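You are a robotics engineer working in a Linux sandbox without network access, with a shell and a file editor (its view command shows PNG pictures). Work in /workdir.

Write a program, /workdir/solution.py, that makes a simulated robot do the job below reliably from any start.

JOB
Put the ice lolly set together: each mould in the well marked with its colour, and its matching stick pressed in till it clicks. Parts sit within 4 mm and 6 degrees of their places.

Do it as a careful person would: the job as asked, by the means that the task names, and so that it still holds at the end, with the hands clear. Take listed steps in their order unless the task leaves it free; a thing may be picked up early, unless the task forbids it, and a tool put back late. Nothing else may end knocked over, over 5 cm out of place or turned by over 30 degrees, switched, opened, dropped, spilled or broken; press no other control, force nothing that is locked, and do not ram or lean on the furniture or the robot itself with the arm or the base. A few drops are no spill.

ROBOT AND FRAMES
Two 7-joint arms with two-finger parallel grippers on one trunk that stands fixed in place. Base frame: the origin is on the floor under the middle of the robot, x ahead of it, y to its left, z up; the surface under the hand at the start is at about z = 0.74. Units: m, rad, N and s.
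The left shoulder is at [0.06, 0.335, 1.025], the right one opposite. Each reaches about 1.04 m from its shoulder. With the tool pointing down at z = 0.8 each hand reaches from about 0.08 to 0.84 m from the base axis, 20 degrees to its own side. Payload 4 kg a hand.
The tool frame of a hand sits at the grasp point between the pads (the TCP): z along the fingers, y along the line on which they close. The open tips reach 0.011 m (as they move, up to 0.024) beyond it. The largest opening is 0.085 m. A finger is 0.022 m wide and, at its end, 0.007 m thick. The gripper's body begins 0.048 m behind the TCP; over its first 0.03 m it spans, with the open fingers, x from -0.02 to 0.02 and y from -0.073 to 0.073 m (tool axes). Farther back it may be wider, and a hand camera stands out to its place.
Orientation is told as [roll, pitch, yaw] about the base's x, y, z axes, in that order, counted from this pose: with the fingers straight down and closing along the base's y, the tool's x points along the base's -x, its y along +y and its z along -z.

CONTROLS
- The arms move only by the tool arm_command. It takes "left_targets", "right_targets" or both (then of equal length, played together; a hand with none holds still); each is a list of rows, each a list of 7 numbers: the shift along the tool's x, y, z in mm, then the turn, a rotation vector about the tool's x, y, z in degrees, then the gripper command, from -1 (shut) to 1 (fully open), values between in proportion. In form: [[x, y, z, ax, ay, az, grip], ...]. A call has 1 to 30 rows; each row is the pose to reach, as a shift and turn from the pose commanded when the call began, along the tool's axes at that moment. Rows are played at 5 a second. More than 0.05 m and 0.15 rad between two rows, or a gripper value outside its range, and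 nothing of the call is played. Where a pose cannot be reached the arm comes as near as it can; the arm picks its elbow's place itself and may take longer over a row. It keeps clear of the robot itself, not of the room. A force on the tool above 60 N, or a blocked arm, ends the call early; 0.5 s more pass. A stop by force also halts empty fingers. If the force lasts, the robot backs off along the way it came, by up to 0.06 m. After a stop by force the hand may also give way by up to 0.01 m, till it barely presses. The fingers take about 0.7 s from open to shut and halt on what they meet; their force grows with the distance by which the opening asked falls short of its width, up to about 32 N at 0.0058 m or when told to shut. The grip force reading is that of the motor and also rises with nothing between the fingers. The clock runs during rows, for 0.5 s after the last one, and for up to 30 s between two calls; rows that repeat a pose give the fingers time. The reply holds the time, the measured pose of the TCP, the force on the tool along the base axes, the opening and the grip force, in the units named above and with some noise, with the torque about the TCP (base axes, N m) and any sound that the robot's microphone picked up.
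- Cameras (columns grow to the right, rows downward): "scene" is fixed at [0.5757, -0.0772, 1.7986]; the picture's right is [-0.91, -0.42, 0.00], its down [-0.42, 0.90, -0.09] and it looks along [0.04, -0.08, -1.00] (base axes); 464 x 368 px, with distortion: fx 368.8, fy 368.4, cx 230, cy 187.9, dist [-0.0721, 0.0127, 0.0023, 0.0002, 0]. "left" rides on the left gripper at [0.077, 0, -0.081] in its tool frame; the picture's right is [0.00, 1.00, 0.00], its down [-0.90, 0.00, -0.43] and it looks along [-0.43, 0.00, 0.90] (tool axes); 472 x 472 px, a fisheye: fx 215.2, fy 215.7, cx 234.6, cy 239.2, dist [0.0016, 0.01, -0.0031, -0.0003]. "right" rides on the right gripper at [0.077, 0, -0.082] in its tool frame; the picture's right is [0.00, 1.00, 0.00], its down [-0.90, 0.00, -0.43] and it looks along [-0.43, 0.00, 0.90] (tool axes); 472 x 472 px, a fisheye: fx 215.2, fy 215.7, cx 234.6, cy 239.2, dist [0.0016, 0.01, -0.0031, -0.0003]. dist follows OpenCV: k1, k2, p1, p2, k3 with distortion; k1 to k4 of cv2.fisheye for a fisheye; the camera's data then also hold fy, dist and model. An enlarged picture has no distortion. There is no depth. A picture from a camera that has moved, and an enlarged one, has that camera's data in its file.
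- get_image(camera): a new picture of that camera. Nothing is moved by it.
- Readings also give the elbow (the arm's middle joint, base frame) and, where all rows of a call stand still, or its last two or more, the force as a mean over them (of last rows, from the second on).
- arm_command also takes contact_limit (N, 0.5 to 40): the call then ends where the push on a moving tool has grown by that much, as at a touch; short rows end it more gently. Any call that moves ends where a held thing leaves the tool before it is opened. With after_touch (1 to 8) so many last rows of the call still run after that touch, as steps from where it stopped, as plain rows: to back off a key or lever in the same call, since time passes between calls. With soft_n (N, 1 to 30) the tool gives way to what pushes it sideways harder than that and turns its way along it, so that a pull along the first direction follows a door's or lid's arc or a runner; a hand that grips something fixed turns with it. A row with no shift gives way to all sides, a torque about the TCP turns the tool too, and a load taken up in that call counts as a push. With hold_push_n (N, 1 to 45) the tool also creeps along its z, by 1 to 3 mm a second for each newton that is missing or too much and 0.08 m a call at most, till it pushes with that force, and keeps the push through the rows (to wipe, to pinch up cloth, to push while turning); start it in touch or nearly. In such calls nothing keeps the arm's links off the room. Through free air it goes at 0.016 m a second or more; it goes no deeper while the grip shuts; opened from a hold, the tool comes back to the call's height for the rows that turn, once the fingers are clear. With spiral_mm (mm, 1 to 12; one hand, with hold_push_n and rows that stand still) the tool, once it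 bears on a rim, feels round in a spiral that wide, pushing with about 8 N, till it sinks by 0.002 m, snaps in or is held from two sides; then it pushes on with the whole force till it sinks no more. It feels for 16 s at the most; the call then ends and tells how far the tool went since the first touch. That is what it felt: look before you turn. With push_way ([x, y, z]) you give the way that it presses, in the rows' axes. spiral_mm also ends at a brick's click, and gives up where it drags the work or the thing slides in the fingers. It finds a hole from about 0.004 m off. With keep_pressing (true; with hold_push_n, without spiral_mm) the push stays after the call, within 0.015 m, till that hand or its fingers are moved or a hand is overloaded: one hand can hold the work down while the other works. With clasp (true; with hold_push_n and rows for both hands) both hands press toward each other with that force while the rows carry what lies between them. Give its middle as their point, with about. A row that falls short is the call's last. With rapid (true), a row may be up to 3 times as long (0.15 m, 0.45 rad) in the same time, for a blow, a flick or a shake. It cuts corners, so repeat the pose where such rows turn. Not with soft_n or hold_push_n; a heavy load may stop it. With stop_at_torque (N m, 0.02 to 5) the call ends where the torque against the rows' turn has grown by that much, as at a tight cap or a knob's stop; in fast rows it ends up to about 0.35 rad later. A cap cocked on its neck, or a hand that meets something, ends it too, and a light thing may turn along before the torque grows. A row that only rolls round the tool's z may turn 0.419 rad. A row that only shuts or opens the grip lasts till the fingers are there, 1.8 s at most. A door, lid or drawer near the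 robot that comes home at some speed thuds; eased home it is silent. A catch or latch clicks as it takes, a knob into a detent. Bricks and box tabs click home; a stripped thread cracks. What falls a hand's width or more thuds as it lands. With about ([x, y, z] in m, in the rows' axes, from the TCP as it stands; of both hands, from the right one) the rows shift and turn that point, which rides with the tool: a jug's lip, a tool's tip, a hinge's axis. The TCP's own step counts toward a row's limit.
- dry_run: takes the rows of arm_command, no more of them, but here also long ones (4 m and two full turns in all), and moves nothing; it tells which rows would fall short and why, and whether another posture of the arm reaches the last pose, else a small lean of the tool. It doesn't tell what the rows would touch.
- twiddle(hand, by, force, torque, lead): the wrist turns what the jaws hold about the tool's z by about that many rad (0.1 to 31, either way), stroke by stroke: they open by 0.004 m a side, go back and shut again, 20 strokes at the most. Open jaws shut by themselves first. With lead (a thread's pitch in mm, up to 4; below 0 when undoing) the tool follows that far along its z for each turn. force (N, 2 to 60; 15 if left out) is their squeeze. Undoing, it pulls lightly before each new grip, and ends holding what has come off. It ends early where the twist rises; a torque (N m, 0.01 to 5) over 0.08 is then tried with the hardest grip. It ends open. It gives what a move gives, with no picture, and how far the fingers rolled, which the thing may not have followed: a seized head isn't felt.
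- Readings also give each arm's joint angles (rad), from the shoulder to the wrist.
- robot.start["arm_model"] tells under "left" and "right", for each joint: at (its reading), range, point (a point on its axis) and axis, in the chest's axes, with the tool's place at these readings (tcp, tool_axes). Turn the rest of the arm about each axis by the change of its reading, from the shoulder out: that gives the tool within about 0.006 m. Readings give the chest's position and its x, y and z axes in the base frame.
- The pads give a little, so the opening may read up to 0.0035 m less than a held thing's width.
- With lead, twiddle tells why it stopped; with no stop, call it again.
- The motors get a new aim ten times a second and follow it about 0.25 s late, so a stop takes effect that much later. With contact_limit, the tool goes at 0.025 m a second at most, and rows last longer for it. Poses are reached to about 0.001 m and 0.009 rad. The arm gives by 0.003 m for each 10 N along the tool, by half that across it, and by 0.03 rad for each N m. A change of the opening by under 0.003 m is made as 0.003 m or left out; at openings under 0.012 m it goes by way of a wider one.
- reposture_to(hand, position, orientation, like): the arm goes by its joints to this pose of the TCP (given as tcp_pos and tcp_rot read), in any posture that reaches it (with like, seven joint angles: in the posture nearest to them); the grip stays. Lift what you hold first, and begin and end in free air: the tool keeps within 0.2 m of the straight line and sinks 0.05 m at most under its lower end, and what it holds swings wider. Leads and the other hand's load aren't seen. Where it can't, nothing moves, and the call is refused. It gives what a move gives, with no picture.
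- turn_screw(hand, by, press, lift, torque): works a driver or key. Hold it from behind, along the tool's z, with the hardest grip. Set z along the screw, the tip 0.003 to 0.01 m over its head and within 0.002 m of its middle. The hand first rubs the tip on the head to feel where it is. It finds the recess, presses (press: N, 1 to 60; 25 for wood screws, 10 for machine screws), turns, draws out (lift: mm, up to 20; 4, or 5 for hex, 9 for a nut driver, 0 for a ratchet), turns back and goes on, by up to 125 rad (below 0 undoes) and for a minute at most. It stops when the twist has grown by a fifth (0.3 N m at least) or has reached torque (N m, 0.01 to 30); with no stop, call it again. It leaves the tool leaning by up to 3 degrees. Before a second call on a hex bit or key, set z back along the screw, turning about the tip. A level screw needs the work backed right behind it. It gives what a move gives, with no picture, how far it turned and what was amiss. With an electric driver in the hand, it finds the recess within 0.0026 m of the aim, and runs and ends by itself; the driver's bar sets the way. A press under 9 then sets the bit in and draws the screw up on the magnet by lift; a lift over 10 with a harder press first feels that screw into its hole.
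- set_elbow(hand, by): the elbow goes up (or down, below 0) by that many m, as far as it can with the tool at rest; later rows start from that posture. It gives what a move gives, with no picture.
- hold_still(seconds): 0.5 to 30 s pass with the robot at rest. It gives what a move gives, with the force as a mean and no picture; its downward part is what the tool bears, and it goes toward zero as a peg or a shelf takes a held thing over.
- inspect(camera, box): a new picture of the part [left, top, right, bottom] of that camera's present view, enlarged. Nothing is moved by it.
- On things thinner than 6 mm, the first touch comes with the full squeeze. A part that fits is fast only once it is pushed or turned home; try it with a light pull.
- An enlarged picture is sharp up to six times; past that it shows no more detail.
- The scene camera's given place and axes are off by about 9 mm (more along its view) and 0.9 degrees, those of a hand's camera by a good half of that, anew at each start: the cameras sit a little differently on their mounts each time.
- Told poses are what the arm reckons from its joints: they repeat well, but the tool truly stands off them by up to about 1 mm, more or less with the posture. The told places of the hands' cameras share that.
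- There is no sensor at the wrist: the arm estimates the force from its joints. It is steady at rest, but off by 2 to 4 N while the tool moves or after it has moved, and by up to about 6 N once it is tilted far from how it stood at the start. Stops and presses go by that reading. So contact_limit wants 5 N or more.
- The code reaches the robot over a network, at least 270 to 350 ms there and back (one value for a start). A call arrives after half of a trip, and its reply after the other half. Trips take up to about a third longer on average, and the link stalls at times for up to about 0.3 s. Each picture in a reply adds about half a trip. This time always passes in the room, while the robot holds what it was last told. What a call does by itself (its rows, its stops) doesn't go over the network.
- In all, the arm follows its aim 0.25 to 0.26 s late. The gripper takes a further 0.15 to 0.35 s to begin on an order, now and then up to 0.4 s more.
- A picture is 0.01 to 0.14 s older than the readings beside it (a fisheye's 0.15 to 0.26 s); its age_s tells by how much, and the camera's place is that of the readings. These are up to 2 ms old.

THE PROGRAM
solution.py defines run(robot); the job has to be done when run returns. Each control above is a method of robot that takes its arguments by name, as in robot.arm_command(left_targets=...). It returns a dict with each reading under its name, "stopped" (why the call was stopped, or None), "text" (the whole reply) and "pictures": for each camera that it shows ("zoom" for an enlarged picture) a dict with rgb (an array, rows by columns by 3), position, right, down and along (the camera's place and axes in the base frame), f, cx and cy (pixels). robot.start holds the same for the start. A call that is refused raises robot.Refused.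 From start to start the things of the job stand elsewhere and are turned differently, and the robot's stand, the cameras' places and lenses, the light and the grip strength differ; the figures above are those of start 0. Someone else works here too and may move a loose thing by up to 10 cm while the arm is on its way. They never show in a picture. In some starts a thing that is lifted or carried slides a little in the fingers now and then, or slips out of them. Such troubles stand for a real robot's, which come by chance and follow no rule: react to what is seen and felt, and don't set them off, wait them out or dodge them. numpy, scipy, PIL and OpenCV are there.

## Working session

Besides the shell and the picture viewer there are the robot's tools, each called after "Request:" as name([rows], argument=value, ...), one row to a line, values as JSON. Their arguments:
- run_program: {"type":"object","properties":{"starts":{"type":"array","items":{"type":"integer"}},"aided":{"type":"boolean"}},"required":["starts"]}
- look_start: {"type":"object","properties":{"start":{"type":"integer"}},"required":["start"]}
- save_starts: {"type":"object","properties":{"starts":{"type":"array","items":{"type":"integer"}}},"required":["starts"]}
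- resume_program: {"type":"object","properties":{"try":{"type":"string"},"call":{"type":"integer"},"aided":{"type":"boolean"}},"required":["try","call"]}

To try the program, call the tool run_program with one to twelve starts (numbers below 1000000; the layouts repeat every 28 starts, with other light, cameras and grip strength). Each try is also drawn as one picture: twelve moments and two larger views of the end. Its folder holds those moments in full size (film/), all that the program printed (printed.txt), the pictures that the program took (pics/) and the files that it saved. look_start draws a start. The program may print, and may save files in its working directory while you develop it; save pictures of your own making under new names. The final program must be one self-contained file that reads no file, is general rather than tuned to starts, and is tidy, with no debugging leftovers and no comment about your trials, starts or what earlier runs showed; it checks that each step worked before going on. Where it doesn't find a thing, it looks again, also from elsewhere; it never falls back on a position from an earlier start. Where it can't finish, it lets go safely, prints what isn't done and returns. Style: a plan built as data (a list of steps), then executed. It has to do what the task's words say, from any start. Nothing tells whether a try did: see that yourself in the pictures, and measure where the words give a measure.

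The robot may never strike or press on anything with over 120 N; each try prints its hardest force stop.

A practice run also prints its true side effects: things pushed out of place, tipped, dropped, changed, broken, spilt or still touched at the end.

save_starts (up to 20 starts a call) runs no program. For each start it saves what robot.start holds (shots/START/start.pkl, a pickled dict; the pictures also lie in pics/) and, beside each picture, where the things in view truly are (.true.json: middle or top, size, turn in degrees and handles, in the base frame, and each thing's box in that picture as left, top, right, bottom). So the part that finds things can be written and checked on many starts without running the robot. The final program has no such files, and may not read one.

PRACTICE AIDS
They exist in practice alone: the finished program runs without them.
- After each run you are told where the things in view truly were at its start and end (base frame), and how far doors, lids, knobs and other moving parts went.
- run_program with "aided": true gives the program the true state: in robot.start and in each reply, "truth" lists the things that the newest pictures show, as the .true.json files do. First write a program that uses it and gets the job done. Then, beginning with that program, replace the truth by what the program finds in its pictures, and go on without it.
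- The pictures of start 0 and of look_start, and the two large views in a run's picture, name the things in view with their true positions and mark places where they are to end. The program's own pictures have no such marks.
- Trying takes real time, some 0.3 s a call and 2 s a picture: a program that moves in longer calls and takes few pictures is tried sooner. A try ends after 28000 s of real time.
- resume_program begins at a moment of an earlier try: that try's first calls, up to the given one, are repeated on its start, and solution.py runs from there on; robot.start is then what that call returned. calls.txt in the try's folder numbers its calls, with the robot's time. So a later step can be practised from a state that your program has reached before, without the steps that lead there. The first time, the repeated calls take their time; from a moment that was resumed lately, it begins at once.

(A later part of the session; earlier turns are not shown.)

Request:
run_program(starts=[0], aided=true)

```text
start 0: the program ran to its end; ended at 4146 s after 1351 calls; force stops 0; side effects: lolly orange stick is still touched; picture: runs/011_start0/film.png
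truly, at the start (base frame, m): lolly stand middle [0.467, -0.156, 0.76], turned 154.0 degrees; red lolly mould middle [0.377, 0.015, 0.782], turned 57.0 degrees; orange lolly mould middle [0.784, -0.23, 0.782], turned 145.0 degrees; yellow lolly mould middle [0.684, -0.009, 0.782], turned 162.0 degrees; green lolly mould middle [0.517, 0.14, 0.782], turned -79.0 degrees; blue lolly mould middle [0.597, 0.041, 0.782], turned 44.0 degrees; purple lolly mould middle [0.713, -0.201, 0.782], turned -49.0 degrees; red lolly stick middle [0.777, -0.39, 0.76], turned 77.0 degrees; orange lolly stick middle [0.784, 0.192, 0.76], turned -88.0 degrees; yellow lolly stick middle [0.822, 0.02, 0.76], turned 164.0 degrees; green lolly stick middle [0.516, -0.467, 0.76], turned 170.0 degrees; blue lolly stick middle [0.62, -0.358, 0.76], turned 45.0 degrees; purple lolly stick middle [0.63, 0.175, 0.76], turned -173.0 degrees; stick holder middle [0.66, 0.3, 0.772], turned -90.0 degrees
truly, at the end (base frame, m): lolly stand middle [0.43, 0.088, 0.76], turned -125.0 degrees; red lolly mould middle [0.449, 0.166, 0.786], turned 55.0 degrees; orange lolly mould middle [0.406, 0.104, 0.786], turned -125.0 degrees; yellow lolly mould middle [0.515, -0.2, 0.752], turned 101.0 degrees; green lolly mould middle [0.501, 0.13, 0.787], turned -125.0 degrees; blue lolly mould middle [0.628, 0.22, 0.754], turned -34.0 degrees; purple lolly mould middle [0.442, -0.385, 0.752], turned 60.0 degrees; red lolly stick middle [0.777, -0.39, 0.76], turned 77.0 degrees; orange lolly stick middle [0.411, -0.333, 0.966], turned -68.0 degrees; yellow lolly stick middle [0.457, -0.201, 0.756], turned -91.0 degrees; green lolly stick middle [0.494, 0.136, 0.819], turned -125.0 degrees; blue lolly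 stick middle [0.596, 0.167, 0.756], turned -33.0 degrees; purple lolly stick middle [0.394, -0.358, 0.756], turned -119.0 degrees; stick holder middle [0.66, -0.58, 0.772], turned -90.0 degrees
seat stick purple: the purple mould is not where it was
seat stick purple: the purple mould is not in its well
seat stick blue: the purple stick is not where it was
seat stick blue: the blue mould is not to be seen where it was
seat stick blue: the blue mould is not in its well
seat stick green: the wood holder is not where it was
seat stick yellow: the blue stick is not where it was
seat stick yellow: the yellow mould is not to be seen where it was
seat stick yellow: the yellow mould is not in its well
seat stick orange: the wood holder is not where it was
seat stick orange: the stand is not where it was
seat stick orange: the stand is nowhere to be seen
seat stick orange: the stand is nowhere to be seen
Traceback (most recent call last):
  File "solution.py", line 1764, in run
    try: _run(rec)
         ~~~~^^^^^
  File "solution.py", line 1722, in run
    execute(job, assembly_plan(job))
    ~~~~~~~^^^^^^^^^^^^^^^^^^^^^^^^^
  File "solution.py", line 1701, in execute
    getattr(job, step[0])(*step[1:])
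    ~~~~~~~~~~~~~~~~~~~~~^^^^^^^^^^^
  File "solution.py", line 1643, in seat
    self.put_aside()
    ~~~~~~~~~~~~~~^^
  File "solution.py", line 1633, in put_aside
    move = load and self.planner.next_move(load.part, load, places=("table",))
                    ~~~~~~~~~~~~~~~~~~~~~~^^^^^^^^^^^^^^^^^^^^^^^^^^^^^^^^^^^^
  File "solution.py", line 1339, in next_move
    poses = np.array([pose @ twin for pose in find() for twin in (np.eye(4), HALF_TURN)])
                      ~~~~~^~~~~~
ValueError: matmul: Input operand 0 does not have enough dimensions (has 0, gufunc core with signature (n?,k),(k,m?)->(n?,m?) requires 1)
calls 1352 cpu 74
```

```bash
cd /workdir && wc -l src/*.py
```

```text
   99 src/a_head.py
   82 src/b_kin.py
  130 src/c_shapes.py
  197 src/d_view.py
   54 src/e_fit.py
  116 src/e_pattern.py
  118 src/e_search.py
  145 src/f_body.py
  111 src/f_scene.py
  131 src/g_pilot.py
  177 src/h_grips.py
  365 src/j_job.py
   53 src/x_dev.py
   42 src/x_rec.py
 1820 total
```

```bash
cd /workdir && cat src/j_job.py
```

```text
# ---------------------------------------------------------------- the steps

SURVEY = {"left": (0.40, 0.08), "right": (-0.74, -0.48, -0.22)}
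ABOVE_SEAT = {"mould": 0.056, "stick": 0.085}
IN_HAND = (0.008, 0.002, 0.008, 0.05, 0.3, 0.05)


class Job:
    """The steps of the job. Each checks its own outcome and raises a Setback where that is amiss."""

    def __init__(self, robot):
        self.body, self.scene = Body(robot), Scene()
        self.pilot = Pilot(self.body, self.scene)
        self.planner = Planner(self.pilot, self.scene)
        self.views = []
        self.shunned = []
        self.cleared = set()

    # ------------------------------------------------------------ looking

    def held_part(self):
        return self.body.load.part if self.body.load else None

    def sweep(self, offset=0.0):
        """Pictures of the whole table, from both hands in turn."""
        views = []
        for hand in HANDS:
            self.pilot.make_room_for(hand)
            stops = [(0.42, y, 0.05) for y in SURVEY[hand][::-1]] + [(0.64, y, 0.3) for y in SURVEY[hand]]
            for x, y, lean in stops:
                height = 1.04 if self.body.holds(hand) else 1.0
                self.pilot.travel(hand, leaning((x - offset / 2, y + offset * SIDE[hand], height), -0.3, lean))
                views.append(self.body.look(hand))
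        return views

    def look_around(self, point, count=3):
        """Pictures of one place from several sides."""
        hands = sorted(HANDS, key=lambda hand: -SIDE[hand] * point[1] + 0.3 * (hand in self.pilot.parked))
        for hand in hands:
            poses = self.pilot.viewpoints(hand, point, count)
            if len(poses) == count:
                self.pilot.make_room_for(hand)
                views = []
                for pose in poses:
                    self.pilot.travel(hand, pose)
                    views.append(self.body.look(hand))
                return views
        return []

    def survey(self):
        """Looks over the table till the stand is found."""
        for offset in (0, -0.1, 0.08):
            self.views = self.sweep(offset)
            found = find_stand(self.views)
            if found is not None:
                self.scene.stand.pose, self.scene.well_colours = found
                return
        raise Setback("the stand is nowhere to be seen")

    def calibrate(self, hand):
        """Learns how a hand's camera sits on its mount, from several looks at the stand's labels."""
        body, scene = self.body, self.scene
        self.pilot.make_room_for(hand)
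        views = [view for view in self.views if view.camera == hand]
        for pose in self.pilot.viewpoints(hand, carry(scene.stand.pose, LABELS.mean(axis=0)), 4):
            self.pilot.travel(hand, pose)
            views.append(body.look(hand, scene.stand.corners()))
        found = find_mount(views, scene.stand.pose, scene.well_colours)
        if found is None:
            self.survey()
            raise Setback(f"the {hand} camera's views of the stand don't agree")
        body.mounts[hand], scene.stand.pose = found
        for view in views:
            view.pose = view.told @ body.mounts[hand]

    def locate(self, views=None):
        """Finds all things in the views. Those still missing are looked for closely, then all over the table."""
        scene = self.scene
        views = self.views if views is None else views
        for offset in (None, 0, -0.1):
            views = views if offset is None else self.sweep(offset)
            scene.refresh(views, self.held_part())
            for thing in scene.missing(self.held_part()):
                for place in scene.hints(thing, views)[:2] if scene.stand.pose is not None else ():
                    if thing.pose is None:
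                        scene.refresh(self.look_around(place), self.held_part())
            if not any(thing.kind != "holder" or offset is None for thing in scene.missing(self.held_part())):
                break
        scene.sure = scene.stand.pose is not None

    def recover(self, setback):
        """After a setback, looks again at where it happened, or at everything."""
        self.scene.sure = False
        self.locate(self.sweep() if setback.place is None else self.look_around(setback.place))

    def check_round(self, hand, point):
        """Makes sure that the things round a point are still where they were."""
        doubted = [thing for thing in self.scene.doubts(self.body.look(hand), point) if thing not in self.cleared]
        if doubted:
            self.cleared.update(doubted)
            raise Setback(f"the {doubted[0]} is not where it was", doubted[0].middle())

    def measure(self, hand, thing):
        """Corrects a thing's pose from an enlarged picture."""
        view = self.body.look(hand, thing.corners())
        fit = self.scene.fit(thing, [view], reach=0.008)
        if not fit.holds(0.55):
            raise Setback(f"the {thing} is not to be seen where it was", thing.middle())
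        log('measure', thing, fit, thing.pose)  #DEV
        if thing.kind == "stand":
            self.scene.place_stand(fit.pose)
        else:
            thing.pose = fit.pose

    def measure_load(self):
        """Finds how the held part sits in the fingers; tells whether it could be made out."""
        body, load = self.body, self.body.load
        tool, held = body.pose(load.hand), body.held()
        view = body.look(load.hand, held.corners(), past_load=False)
        pads = tool @ frame(0.012 * Z)
        best = None
        for angle, slip in itertools.product((0, 0.3, -0.3, 0.6, -0.6, 1, -1), (0, 0.009)):
            guess = shifted(pads @ frame(axes=turn(angle * Y)) @ inverse(pads) @ held.pose, -slip * Z)
            fit = fit_pose({held.colour: PIECES[held.kind]}, [view], guess, IN_HAND, 0.007,
                           [thing for thing in self.scene.known() if thing.colour == held.colour], tool[:3, :3])
            if best is None or fit.agree * fit.seen > best.agree * best.seen:
                best = fit
            if best.holds(0.8, 0.08):
                break
        log('in hand', held, best, held.pose)  #DEV
        if best.holds(0.55):
            load.grip = replace(load.grip, grasp=inverse(best.pose) @ tool)
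        return best.holds(0.55)

    # ------------------------------------------------------------ taking and leaving

    def withdraw(self, hand, opening):
        """Opens the fingers and draws the hand back the way it came."""
        body = self.body
        body.load = None
        body.grip(hand, opening)
        tool = body.pose(hand)
        body.go(hand, backed(tool, NEAR), pace=0.012)
        body.slide(hand, hovering(tool))

    def pick(self, part, move):
        body, hand, grip = self.body, move.hand, move.grip
        self.pilot.make_room_for(hand)
        planned = part.pose @ grip.aim
        posture = self.planner.ways(hand, planned[None], "table")[1][0, 2]
        body.grip(hand, grip.opening)
        self.pilot.travel(hand, hovering(planned), posture)
        self.check_round(hand, part.middle())
        self.measure(hand, part)
        body.go(hand, backed(part.pose @ grip.aim, NEAR))
        self.measure(hand, part)
        aim = part.pose @ grip.aim
        if gap(aim, planned)[0] > 0.004 and np.isinf(self.planner.pick_costs(
                part, grip, self.scene.obstacles(without=part))[HANDS.index(hand)]):
            body.go(hand, hovering(aim))
            return
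        body.go(hand, backed(aim, 0.035))
        body.slide(hand, aim, contact_limit=7)
        if gap(body.pose(hand), aim)[0] < 0.003:
            body.grip(hand, 0)
        log('grip', body.width(hand), grip.width, gap(body.pose(hand), aim), body.readings['stopped'])  #DEV
        if abs(body.width(hand) - grip.width + 0.001) > 0.004:
            self.shunned.append(grip)
            self.withdraw(hand, grip.opening)
            raise Setback(f"the fingers did not close on the {part}", part.middle())
        place = part.middle()
        body.load, part.pose, part.seated = Load(hand, part, grip), None, False
        if not body.slide(hand, shifted(body.pose(hand), LIFTS["table"] * Z), contact_limit=15):
            self.withdraw(hand, grip.opening)
            raise Setback(f"the {part} is caught on something", place)
        self.measure_load()

    def carry_over(self, move):
        """Brings the held part over its next place."""
        tool = move.pose @ self.body.load.grip.grasp
        posture = self.planner.ways(move.hand, tool[None], move.place)[1][0, 1]
        self.pilot.make_room_for(move.hand)
        self.pilot.travel(move.hand, shifted(tool, LIFTS[move.place] * Z), posture)
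        self.check_round(move.hand, move.pose[:3, 3])

    def still_fits(self, move, pose):
        """Whether the held part can be left at a pose the way it now sits in the fingers."""
        grip = self.body.load.grip
        costs = self.planner.costs((pose @ grip.grasp)[None], grip, move.place, self.scene.obstacles(), slack=0.002)
        return np.isfinite(costs[0, HANDS.index(move.hand)])

    def lower(self, hand, pose, beyond, limit):
        """Lowers the held part till it bears on something; tells how far over a pose it then is."""
        tool = pose @ self.body.load.grip.grasp
        self.body.slide(hand, shifted(tool, -beyond * Z), pace=0.002, contact_limit=limit)
        log('lower %.1f' % (1000 * (self.body.pose(hand)[2, 3] - tool[2, 3])), self.body.readings[hand + '_force'], bool(self.body.readings['stopped']), self.body.sounds[-1])  #DEV
        return self.body.pose(hand)[2, 3] - tool[2, 3]

    def set_down(self, part, move):
        """Leaves the held part on a free stretch of the table."""
        body, hand = self.body, move.hand
        if self.measure_load() and not self.still_fits(move, move.pose):
            return
        body.go(hand, shifted(move.pose @ body.load.grip.grasp, 0.025 * Z))
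        body.slide(hand, shifted(move.pose @ body.load.grip.grasp, 0.008 * Z), contact_limit=7)
        self.lower(hand, move.pose, 0.003, 6)
        part.pose = move.pose
        self.withdraw(hand, body.load.grip.opening)

    def line_up(self, part, move):
        """Brings the held part right over its seat; gives the pose it is to take there, or None if it can't."""
        body, scene, hand = self.body, self.scene, move.hand
        base = scene.stand if part.kind == "mould" else scene.parts["mould", part.colour]
        offset = inverse(scene.seat(part)) @ move.pose
        for _ in range(4):
            if not self.measure_load():
                return None
            self.measure(hand, base)
            move.pose = scene.seat(part) @ offset
            if not self.still_fits(move, move.pose):
                return None
            over = shifted(move.pose @ body.load.grip.grasp, ABOVE_SEAT[part.kind] * Z)
            distance, angle = gap(body.pose(hand), over)
            body.go(hand, over)
            if distance < 0.004 and angle < 0.06:
                break
        return move.pose

    def drop_in(self, part, move, pose):
        """Lowers a mould into its well, or a stick onto its mould's rim; tells whether it went all the way."""
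        tool = pose @ self.body.load.grip.grasp
        self.body.slide(move.hand, shifted(tool, 0.008 * Z), contact_limit=7)
        return self.body.pose(move.hand)[2, 3] < tool[2, 3] + 0.012 and self.lower(move.hand, pose, 0.004, 6) < 0.004

    def press_in(self, part, move, pose):
        """Presses a stick into its mould, harder each time; tells whether it clicked."""
        body = self.body
        tool = pose @ body.load.grip.grasp
        body.slide(move.hand, shifted(tool, 0.011 * Z), contact_limit=7)
        body.sounds.clear()
        height = body.pose(move.hand)[2, 3] - tool[2, 3] - 0.011
        for limit in (9, 22, 38):
            if height > 0.004:
                return False
            height = self.lower(move.hand, pose, 0.003 + limit / 2200, limit)
            if any(word in sound for sound in body.sounds for word in ("snap", "click")):
                return True
        return False

    def fit_in(self, part, move):
        """Puts the held part into its seat, or a stick on its mould's rim, and lets it go."""
        body, hand = self.body, move.hand
        put = self.press_in if part.kind == "stick" and move.place == "seat" else self.drop_in
        for shift in ((0, 0), (0, 0), (2, 0), (-2, 0), (0, 2), (0, -2)):
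            pose = self.line_up(part, move)
            if pose is None:
                break
            if put(part, move, pose @ frame(mm(*shift, 0))):
                part.pose, part.seated = body.held().pose, move.place == "seat"
                self.withdraw(hand, body.load.grip.opening)
                self.measure(hand, part)
                if part.seated and not self.scene.in_place(part):
                    raise Setback(f"the {part} does not sit right", part.middle())
                return
            body.go(hand, shifted(pose @ body.load.grip.grasp, ABOVE_SEAT[part.kind] * Z))
        body.go(hand, shifted(move.pose @ body.load.grip.grasp, LIFTS["seat"] * Z))
        self.put_aside()

    def put_aside(self):
        """Leaves whatever is held on the table."""
        for _ in range(3):
            load = self.body.load
            move = load and self.planner.next_move(load.part, load, places=("table",))
            if move:
                self.carry_over(move)
                self.set_down(load.part, move)

    def seat(self, kind, colour):
        """Brings a part to its seat, by way of other stops where no one grip will do."""
        body, scene = self.body, self.scene
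        part = scene.parts[kind, colour]
        if self.held_part() not in (None, part):
            self.put_aside()
        move = None
        for _ in range(12):
            if part.seated:
                self.shunned, self.cleared = [], set()
                return
            if scene.stand.pose is None or part.pose is None and self.held_part() is not part:
                raise Setback(f"the {part if scene.sure else scene.stand} is nowhere to be seen")
            if kind == "stick" and not scene.parts["mould", colour].seated:
                raise Hindered(f"the {colour} mould is not in its well")
            if move is None or body.load is None or not self.still_fits(move, move.pose):
                move = self.planner.next_move(part, body.load, self.shunned)
            if move is None:
                raise Hindered(f"there is no way to bring the {part} to its place")
            log('MOVE', part, bool(body.load), move, self.planner.last_cost, body.readings['t'])  #DEV
            if body.load is None:
                self.pick(part, move)
            else:
                self.carry_over(move)
                (self.set_down if move.place == "table" else self.fit_in)(part, move)
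        raise Hindered(f"the {part} does not go into its place")

    def inspect(self):
        """Looks the finished set over from several sides."""
        self.put_aside()
        if self.scene.stand.pose is not None:
            self.locate(self.look_around(self.scene.stand.middle() + 0.06 * Z))

    def park(self):
        self.put_aside()
        for hand in sorted(HANDS, key=self.pilot.parked.__contains__):
            self.pilot.park(hand)


# ---------------------------------------------------------------- the plan

PREPARATION = [("survey",), ("calibrate", "right"), ("calibrate", "left"), ("locate",)]


def assembly_plan(job):
    """The steps that are still to do: the moulds, then the sticks, first in the row that the other would hinder."""
    scene = job.scene
    rows = [[scene.parts["stick", colour] for colour in scene.well_colours[row]] for row in (slice(3), slice(3, 6))]
    if job.planner.hindrance(*rows[::-1]) > job.planner.hindrance(*rows):
        rows.reverse()
    parts = [*(scene.parts["mould", colour] for colour in COLOURS), *rows[0][::-1], *rows[1][::-1]]
    return [("seat", part.kind, part.colour) for part in parts if not part.seated] + [("inspect",)]


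def execute(job, plan, tries=4):
    """Takes the steps in turn, each again after a setback; returns those that are left undone."""
    undone = []
    for step in plan:
        setback = None
        for _ in range(tries):
            try:
                if setback is not None and step not in PREPARATION:
                    job.recover(setback)
                getattr(job, step[0])(*step[1:])
                break
            except Setback as error:
                setback = error
                print(f"{' '.join(step)}: {error}")
                if isinstance(error, Hindered):
                    undone.append(step)
                    break
        else:
            undone.append(step)
    return undone


def run(robot):
    job = Job(robot)
    for step in PREPARATION:
        if execute(job, [step]):
            break
    for _ in range(3):
        if not job.scene.sure or all(part.seated for part in job.scene.parts.values()):
            break
        execute(job, assembly_plan(job))
    execute(job, [("park",)])
    left = [str(part) for part in job.scene.parts.values() if not part.seated]
    print(f"Not in place: {', '.join(left)}." if left else "All moulds are in their wells, and all sticks clicked in.")
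```

```bash
cd /workdir && cat src/a_head.py src/b_kin.py src/c_shapes.py
```

```text
import itertools
from dataclasses import dataclass, replace

import cv2
import numpy as np
from scipy.optimize import least_squares
from scipy.spatial import ConvexHull
from scipy.spatial.transform import Rotation

HANDS = ("left", "right")
COLOURS = ("purple", "blue", "green", "yellow", "orange", "red")
X, Y, Z = np.eye(3)
TOOL_DOWN = np.diag([-1.0, 1.0, -1.0])
TABLE = 0.74
OPEN = 0.085


class Setback(Exception):
    """Something did not go as planned, at a place if that is known; after a new look it can be tried again."""

    def __init__(self, message, place=None):
        super().__init__(message)
        self.place = place


class Hindered(Setback):
    """A step can't be taken as things stand; it may be once others are done."""


# ---------------------------------------------------------------- rigid motions

def turn(vector):
    return Rotation.from_rotvec(vector).as_matrix()


def turn_vector(matrix):
    return Rotation.from_matrix(matrix).as_rotvec()


def frame(position=(0, 0, 0), axes=None):
    pose = np.eye(4)
    pose[:3, 3] = position
    if axes is not None:
        pose[:3, :3] = axes
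    return pose


def level(x, y, yaw, z=TABLE):
    return frame((x, y, z), turn(yaw * Z))


def nudge(vector):
    """A small motion: three shifts, then a rotation vector."""
    return frame(vector[:3], turn(vector[3:6]))


def inverse(pose):
    axes = pose[:3, :3].T
    return frame(-axes @ pose[:3, 3], axes)


def carry(pose, points):
    return np.asarray(points) @ pose[:3, :3].T + pose[:3, 3]


def shifted(pose, vector):
    return frame(vector) @ pose


def gap(a, b):
    """Distance and angle between two poses."""
    cosine = (np.sum(a[:3, :3] * b[:3, :3]) - 1) / 2
    return np.linalg.norm(a[:3, 3] - b[:3, 3]), np.arccos(np.clip(cosine, -1, 1))


def between(a, b, share):
    spin = turn(share * turn_vector(b[:3, :3] @ a[:3, :3].T))
    return frame(a[:3, 3] + share * (b[:3, 3] - a[:3, 3]), spin @ a[:3, :3])


def unit(vector):
    return vector / np.maximum(np.linalg.norm(vector, axis=-1, keepdims=True), 1e-12)


def heading(pose):
    return np.arctan2(pose[1, 0], pose[0, 0])


def wrap(angle):
    return (angle + np.pi) % (2 * np.pi) - np.pi


def many_turns(axis, angles):
    """Rotation matrices about one unit axis, for an array of angles."""
    cross = np.cross(np.eye(3), axis)
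    sine, cosine = np.sin(angles)[..., None, None], np.cos(angles)[..., None, None]
    return np.eye(3) + sine * cross + (1 - cosine) * (cross @ cross)


# ---------------------------------------------------------------- arm kinematics

class Arm:
    """Forward and inverse kinematics of one arm, for many postures at once."""

    def __init__(self, model, chest):
        points = np.array(model["point"], float) + chest
        axes = unit(np.array(model["axis"], float))
        tool = frame(np.array(model["tcp"]) + chest, np.array(model["tool_axes"], float).T)
        for i, angle in enumerate(model["at"]):
            back = turn(-angle * axes[i])
            points[i + 1:] = (points[i + 1:] - points[i]) @ back.T + points[i]
            axes[i + 1:] = axes[i + 1:] @ back.T
            tool = frame(points[i] - back @ points[i], back) @ tool
        tool[:3, :3] = turn(turn_vector(tool[:3, :3]))
        self.points, self.axes, self.tool = points, axes, tool
        self.low, self.high = np.array(model["range"], float).T
        self.signs = np.sign(axes.sum(axis=1))
        self.shoulder = points[1]
        self.upper = np.linalg.norm(points[3] - points[1])
        self.fore = np.linalg.norm(points[5] - points[3])
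        self.hand = np.linalg.norm(tool[:3, 3] - points[5])

    def forward(self, q):
        """Tool poses, joint points and joint axes for postures q (n by 7)."""
        q = np.atleast_2d(q)
        spin, shift = np.tile(np.eye(3), (len(q), 1, 1)), np.zeros((len(q), 3))
        points, axes = np.empty((len(q), 7, 3)), np.empty((len(q), 7, 3))
        for i in range(7):
            points[:, i] = spin @ self.points[i] + shift
            axes[:, i] = spin @ self.axes[i]
            spin = spin @ many_turns(self.axes[i], q[:, i])
            shift = points[:, i] - spin @ self.points[i]
        tools = np.tile(np.eye(4), (len(q), 1, 1))
        tools[:, :3, :3] = spin @ self.tool[:3, :3]
        tools[:, :3, 3] = spin @ self.tool[:3, 3] + shift
        return tools, points, axes

    def refine(self, q, goals, rounds=6):
        """Damped Newton steps from postures q to tool poses; also tells which arrived."""
        q = np.array(np.atleast_2d(q), float)
        goals = np.broadcast_to(goals, (len(q), 4, 4))
        for round_ in range(rounds + 1):
            tools, points, axes = self.forward(q)
            error = np.c_[goals[:, :3, 3] - tools[:, :3, 3],
                          turn_vector(goals[:, :3, :3] @ tools[:, :3, :3].transpose(0, 2, 1))]
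            if round_ == rounds or np.abs(error).max() < 1e-4:
                return q, np.abs(error).max(axis=1) < 1e-3
            jacobian = np.concatenate([np.cross(axes, tools[:, None, :3, 3] - points), axes], axis=2)
            square = jacobian.transpose(0, 2, 1) @ jacobian + 1e-5 * np.eye(6)
            step = (jacobian @ np.linalg.solve(square, error[..., None]))[..., 0]
            q += step / np.maximum(1, np.abs(step).max(axis=1, keepdims=True) / 0.4)

    def solve(self, goals, swivels):
        """Near postures (goals by swivels by 7) for an ideal arm; swivel 0 has the elbow on top."""
        reach = goals[:, :3, 3] - self.hand * goals[:, :3, 2] - self.shoulder
        span = np.linalg.norm(reach, axis=1)
        ahead = reach / span[:, None]
        side = unit(np.cross(Z, ahead))
        up = np.cross(ahead, side)
        bend = np.arccos(np.clip((span ** 2 - self.upper ** 2 - self.fore ** 2)
                                 / (2 * self.upper * self.fore), -1, 1))
        lift = np.arctan2(self.fore * np.sin(bend), self.upper + self.fore * np.cos(bend))[:, None, None]
        out = np.cos(swivels)[:, None] * up[:, None] + np.sin(swivels)[:, None] * side[:, None]
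        along = np.cos(lift) * ahead[:, None] + np.sin(lift) * out
        hinge = np.cross(out, ahead[:, None])
        upper = np.stack([np.cross(hinge, along), hinge, along], axis=-1)
        fore = upper @ many_turns(Y, bend)[:, None]
        wrist = fore.transpose(0, 1, 3, 2) @ (goals[:, :3, :3] @ self.tool[:3, :3].T)[:, None]

        def three_angles(m):
            return [np.arctan2(m[..., 1, 2], m[..., 0, 2]), np.arccos(np.clip(m[..., 2, 2], -1, 1)),
                    np.arctan2(m[..., 2, 1], -m[..., 2, 0])]

        bends = np.broadcast_to(bend[:, None], upper.shape[:2])
        return np.stack(three_angles(upper) + [bends] + three_angles(wrist), axis=-1) * self.signs

    def slack(self, q):
        """How far each posture is from the nearest joint end."""
        return np.minimum(q - self.low, self.high - q).min(axis=-1)


# ---------------------------------------------------------------- shapes

def mm(*values):
    return np.array(values, float) / 1000


def box(low, high):
    """A box from two corners in mm, as (pose, half size)."""
    low, high = mm(*low), mm(*high)
    return frame((low + high) / 2), np.abs(high - low) / 2


def moved(pose, boxes):
    return [(pose @ place, half) for place, half in boxes]


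def loft(*sections):
    """Corners of a convex body through rounded rectangles (z, half x, half y, radius), in mm."""
    arc = np.linspace(0, np.pi / 2, 3)
    corners = []
    for z, a, b, r in sections:
        quarter = np.c_[a - r + r * np.cos(arc), b - r + r * np.sin(arc), np.full(3, z)]
        corners += [quarter * (i, j, 1) for i in (-1, 1) for j in (-1, 1)]
    return np.unique(np.concatenate(corners), axis=0) / 1000


def tongue(root, end, root_half, end_half, radius, half_thickness):
    """Corners of a flat plate along z with a rounded end, in mm."""
    way, arc = np.sign(end - root), np.linspace(0, np.pi / 2, 5)
    corners = []
    for inset, y in ((0, half_thickness - 0.7), (0.7, half_thickness)):
        x = np.r_[root_half - inset, end_half - radius + (radius - inset) * np.cos(arc)]
        z = np.r_[root, end - way * radius + way * (radius - inset) * np.sin(arc)]
        corners += [np.c_[i * x, np.full(6, j * y), z] for i in (-1, 1) for j in (-1, 1)]
    return np.concatenate(corners) / 1000


# A mould's frame lies in its rim and a stick's under its cap, so they coincide once it is pressed in.
# The frames of the stand, a holder and the leaflet lie on the table.
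PIECES = {
    "mould": [loft((0, 24.2, 12.3, 4), (-0.8, 24.95, 13, 4.5), (-83.2, 20.5, 8.85, 4.5), (-84, 19.8, 8.2, 4))],
    "stick": [loft((0, 28, 16, 1), (0.8, 28.8, 16.8, 1.8), (2.65, 28.8, 16.8, 1.8), (3.45, 28, 16, 1)),
              tongue(3.45, 41.4, 10.7, 13.8, 7.7, 5.65), tongue(-6, -62.1, 5.9, 5.9, 4.9, 2),
              loft((0, 22.9, 11.5, 1), (-6, 19.7, 8.4, 1))],
    "holder": [loft((0, 34, 94, 0), (4, 34, 94, 0)), loft((4, 30, 90, 0), (64, 30, 90, 0))],
}
SHEET = frame(axes=turn(np.radians(62) * X))
SOLIDS = {
    "mould": [box((-25, -13, -40), (25, 13, 0)), box((-23, -11, -85), (23, 11, -40))],
    "stick": [box((-29, -17, 0), (29, 17, 3.5)), box((-14, -6, 3.5), (14, 6, 42)),
              box((-6, -2, -62), (6, 2, -6)), box((-22, -10, -6), (22, 10, 0))],
    "holder": [box((-34, -94, 0), (34, 94, 4)), box((-30, -90, 4), (30, 90, 64))],
    "stand": [box((-118, -68, 0), (118, 68, 40))],
    "leaflet": moved(SHEET, [box((-230, -10, -120), (230, 320, 15))]),
}
WELLS = np.array([mm(x, y, 40) for y in (36, -30) for x in (-75, 0, 75)])
LABELS = WELLS - mm(0, 25, 0)
LABEL = np.array([mm(-20, -6, 0), mm(20, -6, 0), mm(20, 6, 0), mm(-20, 6, 0)])
SEAT_HEIGHT = 0.049
PATCHES = carry(SHEET, [mm(x, y, 0) for y in (82, 44) for x in (88, 132, 176)])
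HALF_TURN = frame(axes=turn(np.pi * Z))

# How a part can lie on the table, the steadiest ways first.
RESTS = {
    "mould": [frame(mm(0, 0, 85)), frame(mm(0, 40, 13), turn(np.radians(-87.2) * X)),
              frame(mm(40, 0, 25), turn(np.radians(87) * Y)), frame(axes=turn(np.pi * X))],
    "stick": [frame(mm(0, 0, 17.3), turn(np.radians(106.1) * X)),
              frame(mm(0, 0, 16.5), turn(np.radians(76.5) * X))],
}

TABLE_TOP = box((190, -1000, 640), (1250, 700, 740))
ROOM = [box((-100, -460, 600), (180, 460, 750)), box((-130, -60, 750), (-10, 60, 1900)),
        box((0, 275, 750), (120, 395, 950)), box((0, -395, 750), (120, -275, 950)),
        box((950, -1000, 740), (1250, 700, 1600))]
ANYTHING = box((220, -900, 740), (950, 600, 875))


def tip_reach(width):
    """How far the fingertips stand beyond the TCP at an opening."""
    return np.sqrt(0.0571 ** 2 - (width / 2 - 0.0049) ** 2) - 0.0325


def finger_boxes(width, closed=None):
    """The fingers at an opening, or all that they sweep on their way to the closed one."""
    closed = width if closed is None else closed
    outer, inner, tip = 500 * width, 500 * closed, 1000 * tip_reach(closed)
    return [box((x, side * near, tip - high), (-x, side * (outer + far), tip - low))
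            for side in (1, -1)
            for x, near, far, high, low in ((11, inner, 7.5, 38, 0), (11, inner + 7, 16, 42, 10),
                                            (20, inner + 4, 31, 64, 36))]


def hand_boxes(width, closed=None):
    links = max(68, 500 * width + 34)
    return finger_boxes(width, closed) + [
        box((-23, -links, -92), (23, links, -32)), box((-43, -48, -165), (43, 48, -83)),
        box((55, -19, -125), (101, 19, -70)), box((30, -52, -183), (81, 52, -132)),
        box((-67, -25, -145), (-38, 25, -95)), box((-48, -48, -310), (48, 48, -165))]


def stacked(boxes):
    return np.array([pose for pose, _ in boxes]), np.array([half for _, half in boxes])


def box_distance(points, boxes):
    """Distances from points (any shape by 3) to each of the boxes."""
    poses, halves = stacked(boxes)
    offsets = np.einsum("bi,bij->bj", poses[:, :3, 3], poses[:, :3, :3])
    local = (points @ np.hstack(poses[:, :3, :3])).reshape(*points.shape[:-1], -1, 3) - offsets
    return np.linalg.norm(np.maximum(np.abs(local) - halves, 0), axis=-1)


def clearance(poses, boxes, obstacles, enough=0.03):
    """For each pose, the least gap between the boxes carried there and the obstacles, up to enough."""
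    places, halves = stacked(boxes)
    fixed, sizes = stacked(obstacles)
    moving = np.reshape(poses, (-1, 1, 4, 4)) @ places
    near = box_distance(moving[..., :3, 3], obstacles) < np.linalg.norm(halves, axis=1)[:, None] + enough
    i, j, k = np.nonzero(near)
    one, other = moving[i, j, :3, :3], fixed[k, :3, :3]
    rows, other_rows = one.transpose(0, 2, 1), other.transpose(0, 2, 1)
    crossed = np.cross(rows[:, :, None], other_rows[:, None] + 1e-6).reshape(-1, 9, 3)
    axes = unit(np.concatenate([rows, other_rows, crossed], axis=1))
    apart = (np.abs(axes @ (moving[i, j, :3, 3:] - fixed[k, :3, 3:]))
             - np.abs(axes @ one) @ halves[j, :, None] - np.abs(axes @ other) @ sizes[k, :, None])
    gaps = np.full(len(moving), float(enough))
    np.minimum.at(gaps, i, apart.max(axis=(1, 2)))
    return gaps.reshape(np.shape(poses)[:-2])
```

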